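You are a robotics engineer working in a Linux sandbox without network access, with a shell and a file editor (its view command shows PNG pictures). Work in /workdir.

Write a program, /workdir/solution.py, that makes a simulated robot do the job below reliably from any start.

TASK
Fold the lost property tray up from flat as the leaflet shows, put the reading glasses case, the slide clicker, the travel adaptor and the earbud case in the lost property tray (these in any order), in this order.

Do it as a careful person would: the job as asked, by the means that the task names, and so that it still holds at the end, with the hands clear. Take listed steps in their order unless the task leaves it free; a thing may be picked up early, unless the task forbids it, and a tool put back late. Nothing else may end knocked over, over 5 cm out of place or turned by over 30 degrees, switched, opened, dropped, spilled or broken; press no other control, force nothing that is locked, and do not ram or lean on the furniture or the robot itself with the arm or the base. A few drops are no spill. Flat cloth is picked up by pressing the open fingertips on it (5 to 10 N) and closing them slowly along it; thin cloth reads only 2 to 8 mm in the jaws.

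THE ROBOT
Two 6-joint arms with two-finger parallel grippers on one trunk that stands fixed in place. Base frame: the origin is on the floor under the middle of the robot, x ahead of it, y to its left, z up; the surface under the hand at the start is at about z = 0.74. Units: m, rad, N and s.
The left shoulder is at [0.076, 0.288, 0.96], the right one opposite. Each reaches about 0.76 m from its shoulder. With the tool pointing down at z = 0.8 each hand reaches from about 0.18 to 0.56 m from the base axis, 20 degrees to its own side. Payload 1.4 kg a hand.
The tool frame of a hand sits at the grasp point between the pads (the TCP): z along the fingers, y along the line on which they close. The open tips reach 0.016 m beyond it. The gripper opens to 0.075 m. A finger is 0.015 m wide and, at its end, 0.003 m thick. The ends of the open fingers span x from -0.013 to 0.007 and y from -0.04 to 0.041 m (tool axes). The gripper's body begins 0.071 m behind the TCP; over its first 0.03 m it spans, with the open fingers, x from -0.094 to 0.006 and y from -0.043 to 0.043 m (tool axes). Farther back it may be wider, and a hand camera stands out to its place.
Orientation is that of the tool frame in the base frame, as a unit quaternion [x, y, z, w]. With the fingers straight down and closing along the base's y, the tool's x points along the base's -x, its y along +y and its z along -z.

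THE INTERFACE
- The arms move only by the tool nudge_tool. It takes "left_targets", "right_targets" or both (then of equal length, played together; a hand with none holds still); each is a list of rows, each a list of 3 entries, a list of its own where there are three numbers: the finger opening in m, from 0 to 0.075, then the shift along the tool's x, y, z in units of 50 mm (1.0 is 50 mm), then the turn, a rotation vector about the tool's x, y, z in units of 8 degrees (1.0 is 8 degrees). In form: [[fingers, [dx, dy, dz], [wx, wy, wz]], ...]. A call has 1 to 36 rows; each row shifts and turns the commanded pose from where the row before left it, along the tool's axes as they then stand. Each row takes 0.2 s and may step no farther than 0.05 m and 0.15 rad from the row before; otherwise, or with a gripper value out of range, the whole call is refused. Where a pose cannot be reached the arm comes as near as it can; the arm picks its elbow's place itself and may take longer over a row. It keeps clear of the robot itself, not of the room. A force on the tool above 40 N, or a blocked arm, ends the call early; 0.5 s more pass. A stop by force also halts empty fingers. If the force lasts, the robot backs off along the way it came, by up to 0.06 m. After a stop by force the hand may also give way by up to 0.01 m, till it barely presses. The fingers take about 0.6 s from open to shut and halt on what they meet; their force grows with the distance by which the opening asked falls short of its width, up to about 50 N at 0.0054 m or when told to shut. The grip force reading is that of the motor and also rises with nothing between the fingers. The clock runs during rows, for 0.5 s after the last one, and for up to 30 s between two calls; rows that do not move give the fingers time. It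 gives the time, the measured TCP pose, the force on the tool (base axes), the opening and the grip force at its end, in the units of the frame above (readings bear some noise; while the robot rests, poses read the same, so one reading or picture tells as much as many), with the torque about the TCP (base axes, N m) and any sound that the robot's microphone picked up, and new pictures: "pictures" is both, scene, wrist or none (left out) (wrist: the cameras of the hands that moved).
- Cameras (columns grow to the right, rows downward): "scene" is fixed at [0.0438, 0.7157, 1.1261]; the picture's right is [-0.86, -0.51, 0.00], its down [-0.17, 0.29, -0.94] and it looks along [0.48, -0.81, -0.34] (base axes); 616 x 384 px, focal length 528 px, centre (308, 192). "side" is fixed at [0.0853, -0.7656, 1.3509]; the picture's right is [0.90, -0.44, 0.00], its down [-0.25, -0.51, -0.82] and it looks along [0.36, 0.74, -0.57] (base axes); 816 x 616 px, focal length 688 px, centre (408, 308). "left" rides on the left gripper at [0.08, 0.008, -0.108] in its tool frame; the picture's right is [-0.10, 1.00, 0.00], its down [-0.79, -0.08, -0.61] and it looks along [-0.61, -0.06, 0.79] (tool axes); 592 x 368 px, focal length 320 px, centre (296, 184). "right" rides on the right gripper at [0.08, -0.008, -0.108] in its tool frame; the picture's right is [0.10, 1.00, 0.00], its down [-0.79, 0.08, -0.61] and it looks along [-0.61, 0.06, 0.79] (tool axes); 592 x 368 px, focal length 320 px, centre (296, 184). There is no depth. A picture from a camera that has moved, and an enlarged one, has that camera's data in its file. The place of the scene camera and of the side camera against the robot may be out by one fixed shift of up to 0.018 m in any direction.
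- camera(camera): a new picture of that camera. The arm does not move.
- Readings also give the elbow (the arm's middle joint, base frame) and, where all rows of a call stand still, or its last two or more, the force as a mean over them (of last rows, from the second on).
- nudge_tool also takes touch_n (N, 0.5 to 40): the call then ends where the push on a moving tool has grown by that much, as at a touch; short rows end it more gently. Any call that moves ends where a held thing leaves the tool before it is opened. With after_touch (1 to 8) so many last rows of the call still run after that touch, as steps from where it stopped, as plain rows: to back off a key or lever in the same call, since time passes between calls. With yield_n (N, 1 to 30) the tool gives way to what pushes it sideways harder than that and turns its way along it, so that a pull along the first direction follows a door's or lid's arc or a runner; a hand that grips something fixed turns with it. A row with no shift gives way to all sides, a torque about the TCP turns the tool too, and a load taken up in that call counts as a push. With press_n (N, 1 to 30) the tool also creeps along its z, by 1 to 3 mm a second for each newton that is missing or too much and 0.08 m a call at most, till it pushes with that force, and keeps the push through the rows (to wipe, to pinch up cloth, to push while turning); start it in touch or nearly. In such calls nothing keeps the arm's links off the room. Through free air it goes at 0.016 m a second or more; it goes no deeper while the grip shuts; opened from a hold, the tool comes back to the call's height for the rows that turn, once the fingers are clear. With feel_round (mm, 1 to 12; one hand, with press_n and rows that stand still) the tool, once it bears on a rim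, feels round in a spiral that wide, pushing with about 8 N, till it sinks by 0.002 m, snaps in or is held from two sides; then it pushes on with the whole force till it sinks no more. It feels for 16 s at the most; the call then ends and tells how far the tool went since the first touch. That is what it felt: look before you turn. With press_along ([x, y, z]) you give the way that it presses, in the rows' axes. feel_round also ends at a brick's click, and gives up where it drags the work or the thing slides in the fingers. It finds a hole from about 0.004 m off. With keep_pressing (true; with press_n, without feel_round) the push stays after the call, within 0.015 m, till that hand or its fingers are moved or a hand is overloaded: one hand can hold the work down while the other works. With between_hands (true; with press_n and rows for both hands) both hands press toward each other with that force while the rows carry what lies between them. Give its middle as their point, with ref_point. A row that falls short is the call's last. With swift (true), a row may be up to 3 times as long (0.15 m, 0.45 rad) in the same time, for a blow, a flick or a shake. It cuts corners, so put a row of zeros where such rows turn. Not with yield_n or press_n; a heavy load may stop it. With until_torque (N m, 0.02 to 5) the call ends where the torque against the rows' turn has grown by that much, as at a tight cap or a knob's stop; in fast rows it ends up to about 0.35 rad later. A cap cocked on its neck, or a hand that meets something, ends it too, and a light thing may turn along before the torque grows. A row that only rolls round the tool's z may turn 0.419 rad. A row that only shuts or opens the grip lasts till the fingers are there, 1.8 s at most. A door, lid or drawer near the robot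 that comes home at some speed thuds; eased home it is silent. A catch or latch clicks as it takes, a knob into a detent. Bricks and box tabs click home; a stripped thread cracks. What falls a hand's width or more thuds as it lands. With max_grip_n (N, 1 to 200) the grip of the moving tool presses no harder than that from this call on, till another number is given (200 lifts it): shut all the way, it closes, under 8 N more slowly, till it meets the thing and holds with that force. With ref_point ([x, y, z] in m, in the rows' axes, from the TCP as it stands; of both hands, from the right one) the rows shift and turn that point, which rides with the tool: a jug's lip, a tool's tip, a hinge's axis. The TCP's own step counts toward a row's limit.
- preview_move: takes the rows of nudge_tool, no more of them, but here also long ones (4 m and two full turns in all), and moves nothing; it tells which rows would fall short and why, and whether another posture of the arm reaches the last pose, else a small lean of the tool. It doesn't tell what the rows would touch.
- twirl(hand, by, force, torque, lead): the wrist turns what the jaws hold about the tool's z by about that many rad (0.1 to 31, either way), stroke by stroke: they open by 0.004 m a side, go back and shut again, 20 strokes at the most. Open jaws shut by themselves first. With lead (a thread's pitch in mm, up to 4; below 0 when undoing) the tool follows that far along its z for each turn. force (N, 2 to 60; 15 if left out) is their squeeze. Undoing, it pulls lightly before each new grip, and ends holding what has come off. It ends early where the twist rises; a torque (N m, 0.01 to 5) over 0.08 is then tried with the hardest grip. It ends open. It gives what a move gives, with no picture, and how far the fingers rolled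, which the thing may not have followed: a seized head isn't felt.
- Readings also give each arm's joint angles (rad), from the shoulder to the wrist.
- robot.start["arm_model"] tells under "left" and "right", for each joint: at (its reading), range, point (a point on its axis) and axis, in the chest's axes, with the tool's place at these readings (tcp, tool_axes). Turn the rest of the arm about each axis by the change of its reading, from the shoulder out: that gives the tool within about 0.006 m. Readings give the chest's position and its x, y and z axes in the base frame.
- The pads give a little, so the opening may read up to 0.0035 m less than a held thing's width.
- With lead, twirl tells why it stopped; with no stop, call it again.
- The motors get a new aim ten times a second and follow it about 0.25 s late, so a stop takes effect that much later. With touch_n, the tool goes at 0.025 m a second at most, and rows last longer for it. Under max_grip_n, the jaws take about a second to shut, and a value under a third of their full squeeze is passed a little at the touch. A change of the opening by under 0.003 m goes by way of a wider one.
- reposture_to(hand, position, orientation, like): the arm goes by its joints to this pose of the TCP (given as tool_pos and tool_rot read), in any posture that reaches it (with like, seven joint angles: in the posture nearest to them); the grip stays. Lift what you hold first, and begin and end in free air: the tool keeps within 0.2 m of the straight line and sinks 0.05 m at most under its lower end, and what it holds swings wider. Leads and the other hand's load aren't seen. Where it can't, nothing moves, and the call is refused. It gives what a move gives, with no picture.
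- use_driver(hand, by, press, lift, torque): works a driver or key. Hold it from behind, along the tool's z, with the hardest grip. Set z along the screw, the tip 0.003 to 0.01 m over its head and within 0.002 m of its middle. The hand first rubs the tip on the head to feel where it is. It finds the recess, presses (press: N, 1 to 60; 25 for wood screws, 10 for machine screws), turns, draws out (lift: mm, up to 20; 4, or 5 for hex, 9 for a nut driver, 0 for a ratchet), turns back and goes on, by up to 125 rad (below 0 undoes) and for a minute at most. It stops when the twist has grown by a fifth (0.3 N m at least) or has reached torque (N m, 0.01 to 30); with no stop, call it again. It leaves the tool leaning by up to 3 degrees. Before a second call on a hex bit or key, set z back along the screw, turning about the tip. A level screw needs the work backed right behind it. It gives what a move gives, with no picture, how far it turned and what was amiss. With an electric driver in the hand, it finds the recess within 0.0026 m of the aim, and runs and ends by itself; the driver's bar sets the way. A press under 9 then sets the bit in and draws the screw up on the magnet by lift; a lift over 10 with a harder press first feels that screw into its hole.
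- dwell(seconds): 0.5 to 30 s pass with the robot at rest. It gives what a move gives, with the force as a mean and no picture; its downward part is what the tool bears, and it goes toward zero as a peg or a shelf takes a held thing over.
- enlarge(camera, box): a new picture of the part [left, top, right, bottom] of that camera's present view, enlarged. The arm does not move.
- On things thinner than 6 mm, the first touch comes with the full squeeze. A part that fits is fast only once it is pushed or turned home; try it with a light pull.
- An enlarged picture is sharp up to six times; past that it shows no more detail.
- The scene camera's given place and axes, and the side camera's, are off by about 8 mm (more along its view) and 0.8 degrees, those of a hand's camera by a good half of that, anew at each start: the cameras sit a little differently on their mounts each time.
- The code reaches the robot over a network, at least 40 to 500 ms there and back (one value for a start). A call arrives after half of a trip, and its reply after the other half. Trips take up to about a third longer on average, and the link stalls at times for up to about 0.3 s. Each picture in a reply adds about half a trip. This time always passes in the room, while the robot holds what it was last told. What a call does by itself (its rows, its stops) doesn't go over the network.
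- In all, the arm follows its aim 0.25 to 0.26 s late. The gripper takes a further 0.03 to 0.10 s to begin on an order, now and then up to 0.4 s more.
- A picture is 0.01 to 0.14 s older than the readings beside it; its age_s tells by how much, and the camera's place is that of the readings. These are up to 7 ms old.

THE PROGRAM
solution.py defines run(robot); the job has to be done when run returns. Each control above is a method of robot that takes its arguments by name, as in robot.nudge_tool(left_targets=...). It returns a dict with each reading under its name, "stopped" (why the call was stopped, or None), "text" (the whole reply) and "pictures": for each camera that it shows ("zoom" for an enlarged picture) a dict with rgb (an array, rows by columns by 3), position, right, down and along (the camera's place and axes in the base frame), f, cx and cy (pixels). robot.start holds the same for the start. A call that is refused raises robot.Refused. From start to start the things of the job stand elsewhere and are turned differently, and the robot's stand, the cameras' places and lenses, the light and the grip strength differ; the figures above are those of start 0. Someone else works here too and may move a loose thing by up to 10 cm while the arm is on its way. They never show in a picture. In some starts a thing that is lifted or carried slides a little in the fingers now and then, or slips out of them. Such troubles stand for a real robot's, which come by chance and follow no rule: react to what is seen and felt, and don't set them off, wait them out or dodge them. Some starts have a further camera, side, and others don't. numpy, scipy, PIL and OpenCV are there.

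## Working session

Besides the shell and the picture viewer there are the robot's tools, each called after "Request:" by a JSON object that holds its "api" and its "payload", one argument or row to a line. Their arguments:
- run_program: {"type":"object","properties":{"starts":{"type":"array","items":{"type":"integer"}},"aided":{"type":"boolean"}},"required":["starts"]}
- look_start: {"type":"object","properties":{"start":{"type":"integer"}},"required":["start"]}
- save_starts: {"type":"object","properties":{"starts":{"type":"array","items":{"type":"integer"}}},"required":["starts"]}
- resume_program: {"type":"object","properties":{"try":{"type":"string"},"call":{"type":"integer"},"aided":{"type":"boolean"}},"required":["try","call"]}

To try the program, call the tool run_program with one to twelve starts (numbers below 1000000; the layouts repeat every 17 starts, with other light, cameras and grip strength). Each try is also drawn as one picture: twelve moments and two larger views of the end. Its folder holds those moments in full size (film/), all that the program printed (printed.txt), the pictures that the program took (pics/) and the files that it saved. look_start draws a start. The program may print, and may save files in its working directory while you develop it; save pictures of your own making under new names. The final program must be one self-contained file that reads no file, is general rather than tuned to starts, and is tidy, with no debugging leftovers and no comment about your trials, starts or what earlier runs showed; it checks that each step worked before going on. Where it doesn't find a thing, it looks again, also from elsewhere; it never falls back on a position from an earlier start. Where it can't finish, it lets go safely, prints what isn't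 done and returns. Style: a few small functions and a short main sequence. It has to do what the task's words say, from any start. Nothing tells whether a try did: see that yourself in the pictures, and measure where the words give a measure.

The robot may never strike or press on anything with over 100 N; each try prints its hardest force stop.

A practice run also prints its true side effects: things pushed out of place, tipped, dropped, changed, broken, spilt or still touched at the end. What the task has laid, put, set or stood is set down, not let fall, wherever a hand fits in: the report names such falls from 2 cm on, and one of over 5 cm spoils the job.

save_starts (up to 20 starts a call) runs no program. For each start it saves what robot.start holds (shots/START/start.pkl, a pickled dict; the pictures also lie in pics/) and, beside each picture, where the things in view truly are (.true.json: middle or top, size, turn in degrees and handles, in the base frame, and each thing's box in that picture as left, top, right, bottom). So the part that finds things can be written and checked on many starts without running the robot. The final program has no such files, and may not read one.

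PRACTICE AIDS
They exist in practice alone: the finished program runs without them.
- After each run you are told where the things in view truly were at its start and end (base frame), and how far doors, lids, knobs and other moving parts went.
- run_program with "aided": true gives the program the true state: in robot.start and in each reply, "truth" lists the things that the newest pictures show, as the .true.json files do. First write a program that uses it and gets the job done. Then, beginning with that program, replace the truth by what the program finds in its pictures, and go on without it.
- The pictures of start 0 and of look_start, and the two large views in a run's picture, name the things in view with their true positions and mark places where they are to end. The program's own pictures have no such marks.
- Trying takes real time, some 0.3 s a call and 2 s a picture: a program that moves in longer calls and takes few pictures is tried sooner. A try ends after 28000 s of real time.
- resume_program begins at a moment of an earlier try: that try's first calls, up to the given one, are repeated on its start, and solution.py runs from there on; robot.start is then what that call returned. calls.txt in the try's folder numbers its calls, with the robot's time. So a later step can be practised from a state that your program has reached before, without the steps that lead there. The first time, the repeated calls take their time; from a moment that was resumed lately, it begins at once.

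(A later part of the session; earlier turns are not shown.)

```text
truly, at the start (base frame, m): lost property tray middle [0.409, -0.129, 0.741], turned -96.0 degrees; reading glasses case middle [0.656, 0.287, 0.756], turned 169.0 degrees; lost property tray inside top [0.413, -0.13, 0.743], turned -96.0 degrees; slide clicker middle [0.437, -0.422, 0.75], turned -132.0 degrees; travel adaptor middle [0.338, -0.477, 0.759], turned -158.0 degrees; earbud case middle [0.414, 0.218, 0.752], turned -129.0 degrees; lost property tray left front ear middle [0.324, 0.035, 0.741], turned to 0.0 degrees (shut 90.0, open 0.0); lost property tray left outer wall middle [0.425, 0.02, 0.741], turned to 0.0 degrees (shut 90.0, open 0.0); lost property tray left wall top middle [0.428, 0.049, 0.741], turned to 0.0 degrees (shut 90.0, open 0.0); lost property tray front wall middle [0.307, -0.119, 0.741], turned to 0.0 degrees (shut 90.0, open 0.0); lost property tray left inner wall middle [0.431, 0.079, 0.741], turned to 0.0 degrees (shut 90.0, open 0.0); lost property tray left back ear middle [0.527, 0.014, 0.741], turned to 0.0 degrees (shut 90.0, open 0.0); lost property tray right inner wall middle [0.388, -0.338, 0.741], turned to 0.0 degrees (shut 90.0, open 0.0); lost property tray right front ear middle [0.292, -0.272, 0.741], turned to 0.0 degrees (shut 90.0, open 0.0); lost property tray right wall top middle [0.391, -0.308, 0.741], turned to 0.0 degrees (shut 90.0, open 0.0); lost property tray back wall middle [0.512, -0.14, 0.741], turned to 0.0 degrees (shut 90.0, open 0.0)
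truly, at the end (base frame, m): lost property tray middle [0.384, -0.047, 0.741], turned -89.0 degrees; reading glasses case middle [0.698, 0.282, 0.756], turned 165.0 degrees; lost property tray inside top [0.388, -0.047, 0.743], turned -89.0 degrees; slide clicker middle [0.465, -0.467, 0.75], turned -110.0 degrees; travel adaptor middle [0.338, -0.477, 0.759], turned -158.0 degrees; earbud case middle [0.336, 0.387, 0.752], turned -154.0 degrees; lost property tray right wall top middle [0.386, -0.167, 0.795], turned to 89.1 degrees (shut 90.0, open 0.0); lost property tray right front ear middle [0.342, -0.167, 0.769], turned to 89.6 degrees (shut 90.0, open 0.0); lost property tray right outer wall middle [0.386, -0.17, 0.768], turned to 89.4 degrees (shut 90.0, open 0.0); lost property tray right inner wall middle [0.386, -0.163, 0.769], turned to 90.1 degrees (shut 90.0, open 0.0); lost property tray right back ear middle [0.429, -0.166, 0.769], turned to 89.6 degrees (shut 90.0, open 0.0); lost property tray left wall top middle [0.383, 0.074, 0.795], turned to 83.6 degrees (shut 90.0, open 0.0); lost property tray left front ear middle [0.34, 0.073, 0.769], turned to 89.6 degrees (shut 90.0, open 0.0); lost property tray left outer wall middle [0.383, 0.077, 0.768], turned to 89.5 degrees (shut 90.0, open 0.0); lost property tray front wall middle [0.306, -0.047, 0.768], turned to 86.7 degrees (shut 90.0, open 0.0); lost property tray left inner wall middle [0.383, 0.07, 0.769], turned to 95.6 degrees (shut 90.0, open 0.0)
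truly, parts that move: lost property tray left front ear turns from 90 (shut) to 0 (open) degrees: 0 at the start, -4.3 to 152 on the way, 89.6 at the end; lost property tray left outer wall turns from 90 (shut) to 0 (open) degrees: 0 at the start, 0 to 90 on the way, 89.5 at the end; lost property tray left wall top turns from 90 (shut) to 0 (open) degrees: 0 at the start, -0.1 to 107.1 on the way, 83.6 at the end; lost property tray front wall turns from 90 (shut) to 0 (open) degrees: 0 at the start, 0 to 136.7 on the way, 86.7 at the end; lost property tray left inner wall turns from 90 (shut) to 0 (open) degrees: 0 at the start, -0.5 to 110.7 on the way, 95.6 at the end; lost property tray left back ear turns from 90 (shut) to 0 (open) degrees: 0 at the start, -21.7 to 151.4 on the way, 89.6 at the end; lost property tray right inner wall turns from 90 (shut) to 0 (open) degrees: 0 at the start, 0 to 109.4 on the way, 90.1 at the end; lost property tray right front ear turns from 90 (shut) to 0 (open) degrees: 0 at the start, -4.3 to 152.1 on the way, 89.6 at the end
Stopped: the reading glasses case cannot be set down. Not done: put the things in the tray

start 80: the program ran to its end; ended at 950 s after 488 calls; force stops 0; side effects: none; picture: runs/109_start80/film.png
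truly, at the start (base frame, m): lost property tray middle [0.48, -0.045, 0.741], turned 91.0 degrees; reading glasses case middle [0.537, 0.362, 0.756], turned 128.0 degrees; lost property tray inside top [0.476, -0.045, 0.743], turned 91.0 degrees; slide clicker middle [0.391, -0.47, 0.75], turned -13.0 degrees; travel adaptor middle [0.436, -0.352, 0.759], turned 31.0 degrees; earbud case middle [0.404, 0.291, 0.752], turned 146.0 degrees; lost property tray right back ear middle [0.374, 0.107, 0.741], turned to 0.0 degrees (shut 90.0, open 0.0); lost property tray left back ear middle [0.382, -0.202, 0.741], turned to 0.0 degrees (shut 90.0, open 0.0); lost property tray back wall middle [0.376, -0.048, 0.741], turned to 0.0 degrees (shut 90.0, open 0.0); lost property tray right outer wall middle [0.476, 0.105, 0.741], turned to 0.0 degrees (shut 90.0, open 0.0); lost property tray right wall top middle [0.475, 0.135, 0.741], turned to 0.0 degrees (shut 90.0, open 0.0); lost property tray right inner wall middle [0.474, 0.164, 0.741], turned to 0.0 degrees (shut 90.0, open 0.0); lost property tray left outer wall middle [0.483, -0.195, 0.741], turned to 0.0 degrees (shut 90.0, open 0.0); lost property tray left wall top middle [0.484, -0.225, 0.741], turned to 0.0 degrees (shut 90.0, open 0.0); lost property tray left inner wall middle [0.485, -0.254, 0.741], turned to 0.0 degrees (shut 90.0, open 0.0); lost property tray right front ear middle [0.577, 0.112, 0.741], turned to 0.0 degrees (shut 90.0, open 0.0)
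truly, at the end (base frame, m): lost property tray middle [0.409, -0.037, 0.741], turned 91.0 degrees; reading glasses case middle [0.374, 0.004, 0.759], turned 1.0 degrees; lost property tray inside top [0.405, -0.037, 0.743], turned 91.0 degrees; slide clicker middle [0.446, -0.085, 0.753], turned -178.0 degrees; travel adaptor middle [0.384, -0.112, 0.762], turned -178.0 degrees; earbud case middle [0.44, 0.024, 0.755], turned 90.0 degrees; lost property tray left back ear middle [0.368, -0.157, 0.767], turned to 89.6 degrees (shut 90.0, open 0.0); lost property tray left wall top middle [0.411, -0.157, 0.794], turned to 93.8 degrees (shut 90.0, open 0.0); lost property tray left outer wall middle [0.411, -0.16, 0.768], turned to 89.5 degrees (shut 90.0, open 0.0); lost property tray left inner wall middle [0.41, -0.153, 0.768], turned to 85.4 degrees (shut 90.0, open 0.0); lost property tray left front ear middle [0.454, -0.156, 0.769], turned to 89.6 degrees (shut 90.0, open 0.0); lost property tray right wall top middle [0.407, 0.084, 0.795], turned to 89.7 degrees (shut 90.0, open 0.0); lost property tray right back ear middle [0.365, 0.083, 0.767], turned to 89.6 degrees (shut 90.0, open 0.0); lost property tray right outer wall middle [0.407, 0.087, 0.768], turned to 89.5 degrees (shut 90.0, open 0.0); lost property tray right inner wall middle [0.407, 0.08, 0.768], turned to 89.5 degrees (shut 90.0, open 0.0); lost property tray back wall middle [0.332, -0.038, 0.768], turned to 89.3 degrees (shut 90.0, open 0.0)
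truly, parts that move: lost property tray right back ear turns from 90 (shut) to 0 (open) degrees: 0 at the start, 0 to 151.6 on the way, 89.6 at the end; lost property tray left back ear turns from 90 (shut) to 0 (open) degrees: 0 at the start, -1.4 to 150.9 on the way, 89.6 at the end; lost property tray back wall turns from 90 (shut) to 0 (open) degrees: 0 at the start, 0 to 132.8 on the way, 89.3 at the end; lost property tray right outer wall turns from 90 (shut) to 0 (open) degrees: 0 at the start, -0.1 to 91.1 on the way, 89.5 at the end; lost property tray right wall top turns from 90 (shut) to 0 (open) degrees: 0 at the start, -0.2 to 99 on the way, 89.7 at the end; lost property tray right inner wall turns from 90 (shut) to 0 (open) degrees: 0 at the start, 0 to 110.9 on the way, 89.5 at the end; lost property tray left outer wall turns from 90 (shut) to 0 (open) degrees: 0 at the start, 0 to 90.6 on the way, 89.5 at the end; lost property tray left wall top turns from 90 (shut) to 0 (open) degrees: 0 at the start, -0.2 to 103.1 on the way, 93.8 at the end
The tray is folded and the four things are in it.

start 81: the program ran to its end; ended at 1055 s after 467 calls; force stops 0; side effects: none; picture: runs/109_start81/film.png
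truly, at the start (base frame, m): lost property tray middle [0.401, -0.044, 0.741], turned -99.0 degrees; reading glasses case middle [0.547, 0.386, 0.756], turned -72.0 degrees; lost property tray inside top [0.405, -0.045, 0.743], turned -99.0 degrees; slide clicker middle [0.448, -0.441, 0.75], turned -103.0 degrees; travel adaptor middle [0.391, -0.334, 0.759], turned -71.0 degrees; earbud case middle [0.575, 0.221, 0.752], turned 41.0 degrees; lost property tray right wall top middle [0.373, -0.222, 0.741], turned to 0.0 degrees (shut 90.0, open 0.0); lost property tray right outer wall middle [0.378, -0.192, 0.741], turned to 0.0 degrees (shut 90.0, open 0.0); lost property tray right inner wall middle [0.369, -0.251, 0.741], turned to 0.0 degrees (shut 90.0, open 0.0); lost property tray right front ear middle [0.277, -0.18, 0.741], turned to 0.0 degrees (shut 90.0, open 0.0); lost property tray right back ear middle [0.478, -0.212, 0.741], turned to 0.0 degrees (shut 90.0, open 0.0); lost property tray front wall middle [0.3, -0.028, 0.741], turned to 0.0 degrees (shut 90.0, open 0.0); lost property tray back wall middle [0.503, -0.06, 0.741], turned to 0.0 degrees (shut 90.0, open 0.0); lost property tray left outer wall middle [0.425, 0.104, 0.741], turned to 0.0 degrees (shut 90.0, open 0.0); lost property tray left front ear middle [0.325, 0.124, 0.741], turned to 0.0 degrees (shut 90.0, open 0.0); lost property tray left inner wall middle [0.434, 0.163, 0.741], turned to 0.0 degrees (shut 90.0, open 0.0)
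truly, at the end (base frame, m): lost property tray middle [0.394, -0.029, 0.741], turned -87.0 degrees; reading glasses case middle [0.354, 0.008, 0.759], turned -180.0 degrees; lost property tray inside top [0.398, -0.029, 0.743], turned -87.0 degrees; slide clicker middle [0.434, -0.069, 0.753], turned 2.0 degrees; travel adaptor middle [0.374, -0.101, 0.762], turned 3.0 degrees; earbud case middle [0.425, 0.025, 0.755], turned -82.0 degrees; lost property tray right front ear middle [0.355, -0.151, 0.769], turned to 89.6 degrees (shut 90.0, open 0.0); lost property tray right wall top middle [0.399, -0.15, 0.794], turned to 92.4 degrees (shut 90.0, open 0.0); lost property tray right outer wall middle [0.399, -0.153, 0.768], turned to 89.4 degrees (shut 90.0, open 0.0); lost property tray right inner wall middle [0.399, -0.146, 0.768], turned to 86.8 degrees (shut 90.0, open 0.0); lost property tray right back ear middle [0.443, -0.148, 0.769], turned to 89.6 degrees (shut 90.0, open 0.0); lost property tray left wall top middle [0.388, 0.091, 0.795], turned to 83.7 degrees (shut 90.0, open 0.0); lost property tray left front ear middle [0.344, 0.089, 0.769], turned to 89.6 degrees (shut 90.0, open 0.0); lost property tray left outer wall middle [0.388, 0.094, 0.768], turned to 89.5 degrees (shut 90.0, open 0.0); lost property tray left inner wall middle [0.389, 0.087, 0.769], turned to 95.5 degrees (shut 90.0, open 0.0); lost property tray front wall middle [0.315, -0.033, 0.768], turned to 85.7 degrees (shut 90.0, open 0.0)
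truly, parts that move: lost property tray right wall top turns from 90 (shut) to 0 (open) degrees: 0 at the start, -0.1 to 107.1 on the way, 92.4 at the end; lost property tray right outer wall turns from 90 (shut) to 0 (open) degrees: 0 at the start, 0 to 90.5 on the way, 89.4 at the end; lost property tray right inner wall turns from 90 (shut) to 0 (open) degrees: 0 at the start, 0 to 110 on the way, 86.8 at the end; lost property tray right front ear turns from 90 (shut) to 0 (open) degrees: 0 at the start, -4.2 to 151.7 on the way, 89.6 at the end; lost property tray right back ear turns from 90 (shut) to 0 (open) degrees: 0 at the start, -24.9 to 150.1 on the way, 89.6 at the end; lost property tray front wall turns from 90 (shut) to 0 (open) degrees: 0 at the start, 0 to 136.6 on the way, 85.7 at the end; lost property tray back wall turns from 90 (shut) to 0 (open) degrees: 0 at the start, 0 to 145.1 on the way, 86.8 at the end; lost property tray left outer wall turns from 90 (shut) to 0 (open) degrees: 0 at the start, 0 to 90.1 on the way, 89.5 at the end
The tray is folded and the four things are in it.

start 82: the program ran to its end; ended at 878 s after 473 calls; force stops 1, the hardest at 40 N; side effects: none; picture: runs/109_start82/film.png
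truly, at the start (base frame, m): lost property tray middle [0.35, -0.085, 0.741], turned -92.0 degrees; reading glasses case middle [0.427, 0.281, 0.756], turned 42.0 degrees; lost property tray inside top [0.354, -0.085, 0.743], turned -92.0 degrees; slide clicker middle [0.255, -0.422, 0.75], turned -127.0 degrees; travel adaptor middle [0.33, -0.525, 0.759], turned -86.0 degrees; earbud case middle [0.221, 0.335, 0.752], turned 172.0 degrees; lost property tray right front ear middle [0.243, -0.236, 0.741], turned to 0.0 degrees (shut 90.0, open 0.0); lost property tray right outer wall middle [0.345, -0.235, 0.741], turned to 0.0 degrees (shut 90.0, open 0.0); lost property tray front wall middle [0.247, -0.081, 0.741], turned to 0.0 degrees (shut 90.0, open 0.0); lost property tray right wall top middle [0.344, -0.265, 0.741], turned to 0.0 degrees (shut 90.0, open 0.0); lost property tray right inner wall middle [0.343, -0.294, 0.741], turned to 0.0 degrees (shut 90.0, open 0.0); lost property tray right back ear middle [0.446, -0.243, 0.741], turned to 0.0 degrees (shut 90.0, open 0.0); lost property tray back wall middle [0.453, -0.089, 0.741], turned to 0.0 degrees (shut 90.0, open 0.0); lost property tray left inner wall middle [0.358, 0.124, 0.741], turned to 0.0 degrees (shut 90.0, open 0.0); lost property tray left front ear middle [0.254, 0.073, 0.741], turned to 0.0 degrees (shut 90.0, open 0.0); lost property tray left outer wall middle [0.356, 0.065, 0.741], turned to 0.0 degrees (shut 90.0, open 0.0)
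truly, at the end (base frame, m): lost property tray middle [0.404, -0.041, 0.741], turned -93.0 degrees; reading glasses case middle [0.372, 0.0, 0.759], turned -4.0 degrees; lost property tray inside top [0.408, -0.042, 0.743], turned -93.0 degrees; slide clicker middle [0.439, -0.088, 0.753], turned -3.0 degrees; travel adaptor middle [0.33, -0.525, 0.759], turned -86.0 degrees; earbud case middle [0.221, 0.335, 0.752], turned 172.0 degrees; lost property tray right wall top middle [0.398, -0.162, 0.795], turned to 87.9 degrees (shut 90.0, open 0.0); lost property tray right front ear middle [0.355, -0.159, 0.769], turned to 89.6 degrees (shut 90.0, open 0.0); lost property tray right outer wall middle [0.398, -0.165, 0.768], turned to 89.4 degrees (shut 90.0, open 0.0); lost property tray right inner wall middle [0.398, -0.158, 0.769], turned to 91.3 degrees (shut 90.0, open 0.0); lost property tray left front ear middle [0.366, 0.081, 0.769], turned to 89.6 degrees (shut 90.0, open 0.0); lost property tray left wall top middle [0.41, 0.079, 0.795], turned to 82.6 degrees (shut 90.0, open 0.0); lost property tray right back ear middle [0.442, -0.164, 0.769], turned to 89.6 degrees (shut 90.0, open 0.0); lost property tray left outer wall middle [0.41, 0.082, 0.768], turned to 89.5 degrees (shut 90.0, open 0.0); lost property tray left inner wall middle [0.409, 0.075, 0.769], turned to 96.6 degrees (shut 90.0, open 0.0); lost property tray left back ear middle [0.453, 0.076, 0.769], turned to 89.6 degrees (shut 90.0, open 0.0)
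truly, parts that move: lost property tray right front ear turns from 90 (shut) to 0 (open) degrees: 0 at the start, -4.8 to 151.3 on the way, 89.6 at the end; lost property tray right outer wall turns from 90 (shut) to 0 (open) degrees: 0 at the start, 0 to 90.5 on the way, 89.4 at the end; lost property tray front wall turns from 90 (shut) to 0 (open) degrees: 0 at the start, 0 to 136.9 on the way, 87.1 at the end; lost property tray right wall top turns from 90 (shut) to 0 (open) degrees: 0 at the start, -0.2 to 108.1 on the way, 87.9 at the end; lost property tray right inner wall turns from 90 (shut) to 0 (open) degrees: 0 at the start, -0.1 to 112.2 on the way, 91.3 at the end; lost property tray right back ear turns from 90 (shut) to 0 (open) degrees: 0 at the start, -20.6 to 152 on the way, 89.6 at the end; lost property tray back wall turns from 90 (shut) to 0 (open) degrees: 0 at the start, 0 to 143.6 on the way, 86.9 at the end; lost property tray left inner wall turns from 90 (shut) to 0 (open) degrees: 0 at the start, 0 to 111 on the way, 96.6 at the end
Stopped: the earbud case is out of reach. Not done: put the things in the tray

start 83: the program ran to its end; ended at 847 s after 461 calls; force stops 0; side effects: none; picture: runs/109_start83/film.png
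truly, at the start (base frame, m): lost property tray middle [0.449, -0.062, 0.741], turned 113.0 degrees; reading glasses case middle [0.62, 0.308, 0.756], turned 116.0 degrees; lost property tray inside top [0.446, -0.063, 0.743], turned 113.0 degrees; slide clicker middle [0.517, -0.468, 0.75], turned 116.0 degrees; travel adaptor middle [0.438, -0.363, 0.759], turned -74.0 degrees; earbud case middle [0.473, 0.302, 0.752], turned 50.0 degrees; lost property tray back wall middle [0.355, -0.103, 0.741], turned to 0.0 degrees (shut 90.0, open 0.0); lost property tray left back ear middle [0.417, -0.244, 0.741], turned to 0.0 degrees (shut 90.0, open 0.0); lost property tray right inner wall middle [0.366, 0.131, 0.741], turned to 0.0 degrees (shut 90.0, open 0.0); lost property tray right wall top middle [0.378, 0.104, 0.741], turned to 0.0 degrees (shut 90.0, open 0.0); lost property tray left outer wall middle [0.509, -0.199, 0.741], turned to 0.0 degrees (shut 90.0, open 0.0); lost property tray right back ear middle [0.295, 0.04, 0.741], turned to 0.0 degrees (shut 90.0, open 0.0); lost property tray right outer wall middle [0.39, 0.076, 0.741], turned to 0.0 degrees (shut 90.0, open 0.0); lost property tray left wall top middle [0.521, -0.227, 0.741], turned to 0.0 degrees (shut 90.0, open 0.0); lost property tray left inner wall middle [0.532, -0.254, 0.741], turned to 0.0 degrees (shut 90.0, open 0.0); lost property tray right front ear middle [0.482, 0.121, 0.741], turned to 0.0 degrees (shut 90.0, open 0.0)
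truly, at the end (base frame, m): lost property tray middle [0.417, -0.037, 0.741], turned 91.0 degrees; reading glasses case middle [0.381, -0.012, 0.759], turned 1.0 degrees; lost property tray inside top [0.413, -0.037, 0.743], turned 91.0 degrees; slide clicker middle [0.449, -0.084, 0.753], turned 180.0 degrees; travel adaptor middle [0.389, -0.111, 0.762], turned 1.0 degrees; earbud case middle [0.447, 0.023, 0.755], turned -90.0 degrees; lost property tray left wall top middle [0.419, -0.157, 0.795], turned to 88.9 degrees (shut 90.0, open 0.0); lost property tray left back ear middle [0.377, -0.157, 0.766], turned to 89.6 degrees (shut 90.0, open 0.0); lost property tray left outer wall middle [0.419, -0.16, 0.768], turned to 89.5 degrees (shut 90.0, open 0.0); lost property tray left inner wall middle [0.419, -0.153, 0.769], turned to 90.3 degrees (shut 90.0, open 0.0); lost property tray left front ear middle [0.461, -0.156, 0.767], turned to 89.6 degrees (shut 90.0, open 0.0); lost property tray right wall top middle [0.416, 0.084, 0.795], turned to 90.1 degrees (shut 90.0, open 0.0); lost property tray right back ear middle [0.374, 0.083, 0.766], turned to 89.6 degrees (shut 90.0, open 0.0); lost property tray right outer wall middle [0.416, 0.087, 0.768], turned to 89.5 degrees (shut 90.0, open 0.0); lost property tray right inner wall middle [0.416, 0.08, 0.768], turned to 89.1 degrees (shut 90.0, open 0.0); lost property tray back wall middle [0.341, -0.038, 0.768], turned to 90.9 degrees (shut 90.0, open 0.0)
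truly, parts that move: lost property tray back wall turns from 90 (shut) to 0 (open) degrees: 0 at the start, 0 to 137.2 on the way, 90.9 at the end; lost property tray left back ear turns from 90 (shut) to 0 (open) degrees: 0 at the start, -5.3 to 151.4 on the way, 89.6 at the end; lost property tray right inner wall turns from 90 (shut) to 0 (open) degrees: 0 at the start, 0 to 109.8 on the way, 89.1 at the end; lost property tray right wall top turns from 90 (shut) to 0 (open) degrees: 0 at the start, -0.2 to 104.8 on the way, 90.1 at the end; lost property tray left outer wall turns from 90 (shut) to 0 (open) degrees: 0 at the start, 0 to 90.9 on the way, 89.5 at the end; lost property tray right back ear turns from 90 (shut) to 0 (open) degrees: 0 at the start, -5.3 to 152 on the way, 89.6 at the end; lost property tray right outer wall turns from 90 (shut) to 0 (open) degrees: 0 at the start, 0 to 90 on the way, 89.5 at the end; lost property tray left wall top turns from 90 (shut) to 0 (open) degrees: 0 at the start, -0.2 to 110.3 on the way, 88.9 at the end
The tray is folded and the four things are in it.

start 71: the program ran to its end; ended at 855 s after 462 calls; force stops 0; side effects: none; picture: runs/109_start71/film.png
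truly, at the start (base frame, m): lost property tray middle [0.38, -0.021, 0.741], turned -73.0 degrees; reading glasses case middle [0.569, 0.292, 0.756], turned -27.0 degrees; lost property tray inside top [0.384, -0.02, 0.743], turned -73.0 degrees; slide clicker middle [0.444, -0.309, 0.75], turned -66.0 degrees; travel adaptor middle [0.335, -0.363, 0.759], turned -133.0 degrees; earbud case middle [0.286, 0.28, 0.752], turned -68.0 degrees; lost property tray left outer wall middle [0.336, 0.122, 0.741], turned to 0.0 degrees (shut 90.0, open 0.0); lost property tray left wall top middle [0.327, 0.15, 0.741], turned to 0.0 degrees (shut 90.0, open 0.0); lost property tray left inner wall middle [0.318, 0.178, 0.741], turned to 0.0 degrees (shut 90.0, open 0.0); lost property tray left front ear middle [0.237, 0.096, 0.741], turned to 0.0 degrees (shut 90.0, open 0.0); lost property tray right front ear middle [0.329, -0.199, 0.741], turned to 0.0 degrees (shut 90.0, open 0.0); lost property tray front wall middle [0.282, -0.052, 0.741], turned to 0.0 degrees (shut 90.0, open 0.0); lost property tray right outer wall middle [0.425, -0.165, 0.741], turned to 0.0 degrees (shut 90.0, open 0.0); lost property tray left back ear middle [0.432, 0.156, 0.741], turned to 0.0 degrees (shut 90.0, open 0.0); lost property tray right wall top middle [0.434, -0.193, 0.741], turned to 0.0 degrees (shut 90.0, open 0.0); lost property tray right inner wall middle [0.443, -0.221, 0.741], turned to 0.0 degrees (shut 90.0, open 0.0)
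truly, at the end (base frame, m): lost property tray middle [0.393, -0.017, 0.741], turned -84.0 degrees; reading glasses case middle [0.354, 0.015, 0.759], turned -173.0 degrees; lost property tray inside top [0.397, -0.017, 0.743], turned -84.0 degrees; slide clicker middle [0.434, -0.063, 0.753], turned 7.0 degrees; travel adaptor middle [0.372, -0.094, 0.762], turned 7.0 degrees; earbud case middle [0.416, 0.039, 0.755], turned -85.0 degrees; lost property tray right front ear middle [0.363, -0.141, 0.767], turned to 89.6 degrees (shut 90.0, open 0.0); lost property tray right wall top middle [0.405, -0.137, 0.794], turned to 94.3 degrees (shut 90.0, open 0.0); lost property tray right outer wall middle [0.405, -0.14, 0.768], turned to 89.5 degrees (shut 90.0, open 0.0); lost property tray left wall top middle [0.381, 0.102, 0.795], turned to 89.8 degrees (shut 90.0, open 0.0); lost property tray right inner wall middle [0.404, -0.133, 0.768], turned to 84.9 degrees (shut 90.0, open 0.0); lost property tray left front ear middle [0.339, 0.098, 0.767], turned to 89.6 degrees (shut 90.0, open 0.0); lost property tray left outer wall middle [0.38, 0.106, 0.768], turned to 89.5 degrees (shut 90.0, open 0.0); lost property tray left inner wall middle [0.381, 0.099, 0.768], turned to 89.4 degrees (shut 90.0, open 0.0); lost property tray right back ear middle [0.447, -0.132, 0.767], turned to 89.6 degrees (shut 90.0, open 0.0); lost property tray left back ear middle [0.423, 0.107, 0.767], turned to 89.6 degrees (shut 90.0, open 0.0)
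truly, parts that move: lost property tray left outer wall turns from 90 (shut) to 0 (open) degrees: 0 at the start, -0.1 to 89.8 on the way, 89.5 at the end; lost property tray left wall top turns from 90 (shut) to 0 (open) degrees: 0 at the start, -0.2 to 102.1 on the way, 89.8 at the end; lost property tray left inner wall turns from 90 (shut) to 0 (open) degrees: 0 at the start, 0 to 105 on the way, 89.4 at the end; lost property tray left front ear turns from 90 (shut) to 0 (open) degrees: 0 at the start, -3.3 to 152 on the way, 89.6 at the end; lost property tray right front ear turns from 90 (shut) to 0 (open) degrees: 0 at the start, -3.3 to 151.9 on the way, 89.6 at the end; lost property tray front wall turns from 90 (shut) to 0 (open) degrees: 0 at the start, 0 to 137 on the way, 89.8 at the end; lost property tray right outer wall turns from 90 (shut) to 0 (open) degrees: 0 at the start, 0 to 91 on the way, 89.5 at the end; lost property tray left back ear turns from 90 (shut) to 0 (open) degrees: 0 at the start, -24 to 150.1 on the way, 89.6 at the end
The tray is folded and the four things are in it.

start 79: the program ran to its end; ended at 1130 s after 517 calls; force stops 2, the hardest at 40 N; side effects: none; picture: runs/109_start79/film.png
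truly, at the start (base frame, m): lost property tray middle [0.368, 0.009, 0.741], turned -74.0 degrees; reading glasses case middle [0.391, 0.394, 0.756], turned -175.0 degrees; lost property tray inside top [0.372, 0.01, 0.743], turned -74.0 degrees; slide clicker middle [0.329, -0.398, 0.75], turned -16.0 degrees; travel adaptor middle [0.238, -0.315, 0.759], turned 21.0 degrees; earbud case middle [0.224, 0.302, 0.752], turned 58.0 degrees; lost property tray right front ear middle [0.314, -0.168, 0.741], turned to 0.0 degrees (shut 90.0, open 0.0); lost property tray left front ear middle [0.227, 0.128, 0.741], turned to 0.0 degrees (shut 90.0, open 0.0); lost property tray front wall middle [0.269, -0.02, 0.741], turned to 0.0 degrees (shut 90.0, open 0.0); lost property tray right outer wall middle [0.411, -0.135, 0.741], turned to 0.0 degrees (shut 90.0, open 0.0); lost property tray left outer wall middle [0.326, 0.153, 0.741], turned to 0.0 degrees (shut 90.0, open 0.0); lost property tray right wall top middle [0.419, -0.163, 0.741], turned to 0.0 degrees (shut 90.0, open 0.0); lost property tray left wall top middle [0.317, 0.182, 0.741], turned to 0.0 degrees (shut 90.0, open 0.0); lost property tray right inner wall middle [0.427, -0.191, 0.741], turned to 0.0 degrees (shut 90.0, open 0.0); lost property tray left inner wall middle [0.309, 0.21, 0.741], turned to 0.0 degrees (shut 90.0, open 0.0); lost property tray left back ear middle [0.422, 0.186, 0.741], turned to 0.0 degrees (shut 90.0, open 0.0)
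truly, at the end (base frame, m): lost property tray middle [0.385, 0.03, 0.741], turned -87.0 degrees; reading glasses case middle [0.345, 0.068, 0.759], turned 2.0 degrees; lost property tray inside top [0.389, 0.03, 0.743], turned -87.0 degrees; slide clicker middle [0.428, -0.015, 0.753], turned -178.0 degrees; travel adaptor middle [0.364, -0.041, 0.762], turned -177.0 degrees; earbud case middle [0.409, 0.096, 0.755], turned -87.0 degrees; lost property tray left wall top middle [0.379, 0.15, 0.795], turned to 75.9 degrees (shut 90.0, open 0.0); lost property tray left front ear middle [0.335, 0.147, 0.769], turned to 89.6 degrees (shut 90.0, open 0.0); lost property tray left outer wall middle [0.379, 0.153, 0.768], turned to 89.6 degrees (shut 90.0, open 0.0); lost property tray left inner wall middle [0.379, 0.146, 0.77], turned to 103.1 degrees (shut 90.0, open 0.0); lost property tray left back ear middle [0.422, 0.152, 0.768], turned to 89.6 degrees (shut 90.0, open 0.0); lost property tray right front ear middle [0.348, -0.093, 0.769], turned to 89.6 degrees (shut 90.0, open 0.0); lost property tray right wall top middle [0.392, -0.09, 0.795], turned to 88.4 degrees (shut 90.0, open 0.0); lost property tray right outer wall middle [0.392, -0.094, 0.768], turned to 89.4 degrees (shut 90.0, open 0.0); lost property tray right inner wall middle [0.392, -0.086, 0.769], turned to 90.8 degrees (shut 90.0, open 0.0); lost property tray front wall middle [0.307, 0.026, 0.768], turned to 85.9 degrees (shut 90.0, open 0.0)
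truly, parts that move: lost property tray right front ear turns from 90 (shut) to 0 (open) degrees: 0 at the start, 0 to 151.1 on the way, 89.6 at the end; lost property tray left front ear turns from 90 (shut) to 0 (open) degrees: 0 at the start, -1.3 to 151.5 on the way, 89.6 at the end; lost property tray front wall turns from 90 (shut) to 0 (open) degrees: 0 at the start, 0 to 132.9 on the way, 85.9 at the end; lost property tray right outer wall turns from 90 (shut) to 0 (open) degrees: 0 at the start, -0.1 to 90.5 on the way, 89.4 at the end; lost property tray left outer wall turns from 90 (shut) to 0 (open) degrees: 0 at the start, 0 to 90.5 on the way, 89.6 at the end; lost property tray right wall top turns from 90 (shut) to 0 (open) degrees: 0 at the start, -0.2 to 105.2 on the way, 88.4 at the end; lost property tray left wall top turns from 90 (shut) to 0 (open) degrees: 0 at the start, -0.2 to 99 on the way, 75.9 at the end; lost property tray right inner wall turns from 90 (shut) to 0 (open) degrees: 0 at the start, -0.1 to 111.2 on the way, 90.8 at the end
The tray is folded and the four things are in it.
```

```bash
cd /workdir/runs; grep -n "CKPT\|FAIL\|Stopped" 109_start73/log.txt 109_start78/log.txt 109_start82/log.txt; tail -60 109_start73/log.txt | cut -c1-260
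```

```text
109_start73/log.txt:2:CKPT survey 13 t=29 real=34
109_start73/log.txt:17:Stopped: the slide clicker cannot be set down. Not done: make room for the folding; fold the long walls up; fold the ears in; fold the end walls up and lock them; put the things in the tray
109_start78/log.txt:2:CKPT survey 13 t=31 real=35
109_start78/log.txt:24:CKPT clear_way 70 t=165 real=191
109_start78/log.txt:38:CKPT raise_long_walls 228 t=480 real=443
109_start78/log.txt:40:CKPT fold_ears 275 t=585 real=542
109_start78/log.txt:52:CKPT fold_ends 413 t=818 real=739
109_start78/log.txt:64:Stopped: the reading glasses case cannot be set down. Not done: put the things in the tray
109_start82/log.txt:2:CKPT survey 13 t=28 real=37
109_start82/log.txt:16:CKPT clear_way 54 t=129 real=170
109_start82/log.txt:30:CKPT raise_long_walls 224 t=441 real=427
109_start82/log.txt:32:CKPT fold_ears 271 t=542 real=514
109_start82/log.txt:42:CKPT fold_ends 425 t=790 real=730
109_start82/log.txt:62:Stopped: the earbud case is out of reach. Not done: put the things in the tray
CAL True [  0.529  -0.03  -21.433]
CKPT survey 13 t=29 real=34
table [ 0.318 -0.612  0.608]
 readin 0.87 [  0.505   0.335 -20.   ] err(16,-0,3)
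 slide  0.82 [  0.532  -0.34  -60.   ] err(3,-8,-2)
 earbud 1.01 [  0.37    0.215 -20.   ] err(7,-2,-4)
 travel 0.93 [ 0.391 -0.292 80.   ] err(8,-4,-1)
 slide  0.86 [  0.536  -0.334 -58.   ] err(7,-2,0)
  lower True [-0. -0.  2.]
pick slide  [  0.536  -0.334   0.    -58.     20.      0.   ] w30 g0.0 call 42
  STOP 43 the held thing left the tool; the commanded p  carry:1516<set_down:1524<put_aside:1576<clear_way:1596
down slide  False [ 0.405 -0.425]
  lower True [ 1. -1.  3.]
  lower True [ 1. -1.  3.]
  lower False [ 0. -1. 17.]
down slide  False [ 0.536 -0.334]
Stopped: the slide clicker cannot be set down. Not done: make room for the folding; fold the long walls up; fold the ears in; fold the end walls up and lock them; put the things in the tray
```

```bash
cd /workdir/runs; sed -n 36,52p 109_start73/calls.txt | cut -c1-330; echo; sed -n 1,24p 109_start78/log.txt | cut -c1-200;  sed -n 52,70p 109_start78/log.txt | cut -c1-200; echo; sed -n 1,16p 109_start82/log.txt | cut -c1-200; sed -n 42,70p 109_start82/log.txt | cut -c1-200; cat /workdir/final/overlay.py
```

```text
36 94.7 s nudge_tool
37 97.5 s nudge_tool
38 99.5 s nudge_tool
39 100.3 s nudge_tool
40 101.7 s nudge_tool
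41 104.9 s nudge_tool
42 106.5 s nudge_tool
43 107.5 s nudge_tool
44 109.6 s nudge_tool
45 110.6 s nudge_tool
46 114.8 s nudge_tool
47 116.6 s nudge_tool
48 117.8 s nudge_tool
49 119.0 s nudge_tool
50 120.3 s nudge_tool
51 121.7 s nudge_tool
52 122.5 s nudge_tool

CAL True [ 0.42 -0.13 -7.17]
CKPT survey 13 t=31 real=35
table [ 0.266 -0.704  0.508]
 readin 0.59 [ 0.664  0.287 70.   ] err(8,0,-9)
 slide  0.81 [  0.442  -0.427 -50.   ] err(5,-5,-8)
 earbud 1.09 [ 0.424  0.218 50.   ] err(10,0,-1)
 travel 0.96 [  0.343  -0.478 -70.   ] err(5,-1,-2)
 slide  0.86 [  0.442  -0.425 -42.   ] err(5,-3,0)
  lower True [ 1. -0. -2.]
pick slide  [  0.442  -0.425   0.    -42.     10.      0.   ] w34 g26.1 call 42
  lower True [-0.  0.  1.]
  lower True [ 1. -1.  1.]
  lower True [-4.  1. -3.]
down slide  True [ 0.475 -0.47 ]
 slide  0.80 [  0.471  -0.471 -20.   ] err(6,-4,0)
 earbud 0.62 [ 0.426  0.222 58.   ] err(12,4,7)
  lower True [ 3.  0. -1.]
pick earbud [ 0.426  0.222  0.    58.    10.     0.   ] w46 g25.1 call 58
  lower True [2. 1. 3.]
  lower True [2. 1. 3.]
  lower True [-4. -1. -1.]
down earbud True [0.38 0.38]
 earbud 1.05 [ 0.364  0.376 20.   ] err(9,-1,4)
CKPT clear_way 70 t=165 real=191
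CKPT fold_ends 413 t=818 real=739
F=87 N=87 eFL=90 eFR=90 eNL=90 eNR=90 iL=96 iR=90 oL=90 oR=89 tL=84 tR=89 |-15,-0,2
 readin 0.60 [ 0.663  0.289 70.   ] err(7,2,-9)
 readin 0.91 [ 0.669  0.291 78.   ] err(13,4,-1)
  lower True [-4.  1. -4.]
pick readin [  0.669   0.291   0.     78.     30.    -16.   ] w55 g24.6 call 426
  STOP 427 the arm was blocked; the commanded pose is no  carry:1516<set_down:1524<put_aside:1576<stow:1627<fill_tray:
down readin False [0.505 0.405]
  STOP 429  ["row 13 (row 13: the arm can't take that pose fro carry:1516<set_down:1524<put_aside:1577<stow:1627<fill_tray:
  lower False [17. -2. 20.]
down readin False [0.669 0.291]
  STOP 434  ['row 1 (row 1: the arm is stretched; short by 0.0 rise:723<open_and_rise:1496<let_go:1663
Stopped: the reading glasses case cannot be set down. Not done: put the things in the tray

CAL True [ 0.351 -0.079 -0.734]
CKPT survey 13 t=28 real=37
table [ 0.15  -0.692  0.52 ]
 readin 0.87 [  0.421   0.287 -50.   ] err(-6,6,-2)
 slide  0.84 [  0.265  -0.418 -40.   ] err(10,4,-3)
 earbud 0.93 [  0.211   0.347 -10.   ] err(-10,12,-2)
 travel 0.96 [ 0.343 -0.517  0.   ] err(13,8,-4)
 readin 0.94 [  0.421   0.289 -46.   ] err(-6,8,2)
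  lower True [-1. -1.  0.]
pick readin [  0.421   0.289   0.    -46.     10.      0.   ] w52 g25.7 call 42
  lower True [1. 0. 4.]
  lower True [2. 0. 4.]
  lower True [-3. -1. -0.]
down readin True [0.38 0.38]
 readin 0.81 [ 0.379  0.382 10.   ] err(-7,11,-1)
CKPT clear_way 54 t=129 real=170
CKPT fold_ends 425 t=790 real=730
F=87 N=87 eFL=90 eFR=90 eNL=90 eNR=90 iL=97 iR=91 oL=90 oR=89 tL=83 tR=88 |-1,-10,-1
 readin 0.83 [ 0.378  0.381 10.   ] err(-8,10,-1)
 readin 0.93 [ 0.382  0.381 14.   ] err(-4,10,3)
  lower True [ 1. -0.  3.]
pick readin [ 0.382  0.381  0.    14.    10.     0.   ] w52 g25.6 call 437
  lower True [-0. -1.  1.]
  lower True [-2.  1. -5.]
  lower True [-2. -1.  3.]
down readin True [ 0.365 -0.   ]
 slide  0.83 [  0.264  -0.416 -40.   ] err(9,6,-3)
 slide  0.83 [  0.264  -0.418 -38.   ] err(9,4,-1)
  lower True [-0. -0.  0.]
pick slide  [  0.264  -0.418   0.    -38.    -10.      0.   ] w34 g26.1 call 454
  lower True [-0. -0.  6.]
  lower True [-0.  2.  6.]
  lower True [-3.  1.  2.]
down slide  True [ 0.441 -0.082]
  miss 0.09 tray_view:1605<stow:1613<fill_
 earbud 0.92 [  0.21   0.34 -10.  ] err(-11,5,-2)
Stopped: the earbud case is out of reach. Not done: put the things in the tray


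# ======== development overlay ========
import pickle, inspect, builtins, time as _time
np.set_printoptions(precision=3,suppress=True,linewidth=200)
LOG=open('log.txt','w'); TRUTH={}; CALLS=[0]; RIG=[None]
def log(*a): LOG.write(' '.join(map(str,a))+'\n'); LOG.flush()
def print(*a): log(*a); builtins.print(*a)
def where(): return '<'.join(f'{f.function}:{f.lineno}' for f in inspect.stack()[2:] if f.function not in('go','go_all','swing','swing_all','play','follow','run','<module>','run_path','w','f') and 'solution' in f.filename)[:60]
def note(r):
    for t in r.get('truth',[]): TRUTH[t['name'].replace('lost property tray','').strip() or 'tray']=t
class Count:
    def __init__(s,robot): s.robot=robot; s.start=robot.start; s.Refused=robot.Refused; note(s.start)
    def __getattr__(s,k):
        def f(**kw):
            CALLS[0]+=1; r=getattr(s.robot,k)(**kw); note(r)
            if r.get('heard'): log('  SOUND',r['heard'],where())
            short=[r[k] for k in r if 'out of reach' in k or 'short' in k]
            if r.get('stopped') or short: log('  STOP',CALLS[0],(r['stopped'] or '').split('): ')[-1][:45],str(short)[:50] if short else '',where())
            return r
        return f
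def tkey(k):
    flip=(TRUTH['tray']['yaw']-RIG[0].pose[2])%360>180; w=k.split()
    a={'back':'N','front':'F'} if not flip else {'back':'F','front':'N'}; b={'right':'L','left':'R'} if not flip else {'right':'R','left':'L'}
    if w[-1]=='ear': return 'e'+a[w[1]]+b[w[0]]
    if len(w)==2: return a[w[0]]
    return {'outer':'o','wall':'t','inner':'i'}[w[1]]+b[w[0]]
def state(only=''):
    if 'tray' not in TRUTH: return ''
    g=RIG[0]; t=TRUTH['tray']; d=g.local(np.array(t['centre']))*1000
    return ' '.join(sorted(f"{tkey(k)}={t['now']:.0f}" for k,t in TRUTH.items() if 'now' in t and abs(t['now'])>1.5 and tkey(k)[0] in (only or 'FNeoti')))+f" |{d[0]:.0f},{d[1]:.0f},{(t['yaw']-g.pose[2])%180-90:.0f}"+(f" tilt {t['tilt']}" if t['tilt'] else '')
def ckpt(name):
    g=RIG[0]; pickle.dump(({k:v for k,v in g.__dict__.items() if k not in('robot','reply','arms')},[a.__dict__ for a in g.arms],{k:v for k,v in g.robot.start.items() if k!='pictures'},CALLS[0]),open(name+'.pkl','wb'))
    log('CKPT',name,CALLS[0],f"t={g.reply['time_s']:.0f} real={_time.time()-T0:.0f}")
def resume(robot,path):
    d,arms,st,CALLS[0]=pickle.load(open(path,'rb')); now=robot.start; robot=Count(robot); robot.start=dict(st,pictures={}); g=Rig(robot); g.__dict__.update(d); RIG[0]=g
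    for a,k in zip(g.arms,arms): a.__dict__.update(k); a.read(now)
    return g
def trace(name,fmt):
    f=globals()[name]
    def w(*a,**k):
        r=f(*a,**k); m=fmt(r,*a)
        if m: log(m)
        return r
    globals()[name]=w
def off(name,s):
    t=TRUTH.get(name)
    return '' if not t else f"err({(s[0]-t['centre'][0])*1e3:.0f},{(s[1]-t['centre'][1])*1e3:.0f},{(s[2]-t['yaw']-90*(t['size'][1]>t['size'][0])+90)%180-90:.0f})"
W=lambda a:f'{a.width*1e3:.0f}'
T0=_time.time()
trace('calibrate',lambda r,g,p:f'CAL {r} {g.pose}')
trace('table_bounds',lambda r,p:f'table {np.round(r,3)}')
trace('candidates',lambda r,p,n,*a:len(r)==1 and (r[0][0]<0.45 or VERBOSE) and f' {n[:6]} {r[0][0]:.2f} {r[0][1]} {off(n,r[0][1])}')
trace('fit_tray',lambda r,*a:MISS.append(r[0]))
MISS=[]; VERBOSE=0
def _obs(r,g,*a):
    m=min(MISS); MISS.clear(); return m>0.07 and f'  miss {m:.2f} {where()[:30]}'
trace('observe',_obs)
trace('drag',lambda r,g,t:f'drag {t}')
trace('lever',lambda r,g,a:f'lever {a} x={g.pose[0]:.3f}')
trace('look',lambda r,g,arm,free=(),*a:NEAR in free and f" look N,F {[round(g.folds[k]) for k in free]} {state('FN')}")
trace('wall_angle',lambda r,p:f"wall {p.a} {r:.0f} x={p.rig.pose[0]:.3f} {state('FN')}")
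trace('seize_wall',lambda r,p,a:not r and f' seize failed {W(p.arm)}')
trace('pinch_wall',lambda r,p:not r and f' pinch failed {W(p.arm)}')
trace('fold_ear',lambda r,g,a,e:not r and f'ear failed {e}')
trace('buckle_end',lambda r,f:not r and f'buckle failed {np.round(f.tip())}')
trace('roll_inner_wall',lambda r,f:not r and f'roll failed {np.round(f.tip())}')
trace('squeeze_end',lambda r,f:not r and f'squeeze failed {W(f.arm)}')
trace('seat_tabs',lambda r,f,c:f'seat {r} {f.rig.clicks-c} call {CALLS[0]}')
trace('pick',lambda r,g,a,n:f'pick {n[:6]} {r} w{W(a)} g{a.grip} call {CALLS[0]}')
trace('set_down',lambda r,g,a,n,h,p,*e:f'down {n[:6]} {r} {p[:2]}')
trace('lower',lambda r,g,a,h,*k:(not r or VERBOSE) and f'  lower {r} {((a.true()[0]-holding(h).point)*1e3).round()}')
trace('search',lambda r,g,n,s:not r and f'search failed {n}')
trace('missing_items',lambda r,g:f'missing {r}')
def _step(label,f):
    def w(g):
        RIG[0]=g; f(g); ckpt(f.__name__)
        if TRUTH and f.__name__ not in('survey','clear_way'): g.picture('scene'); log(state())
    return label,w
STEPS=tuple(_step(*s) for s in STEPS); _run=run
def run(robot): _run(Count(robot))
```

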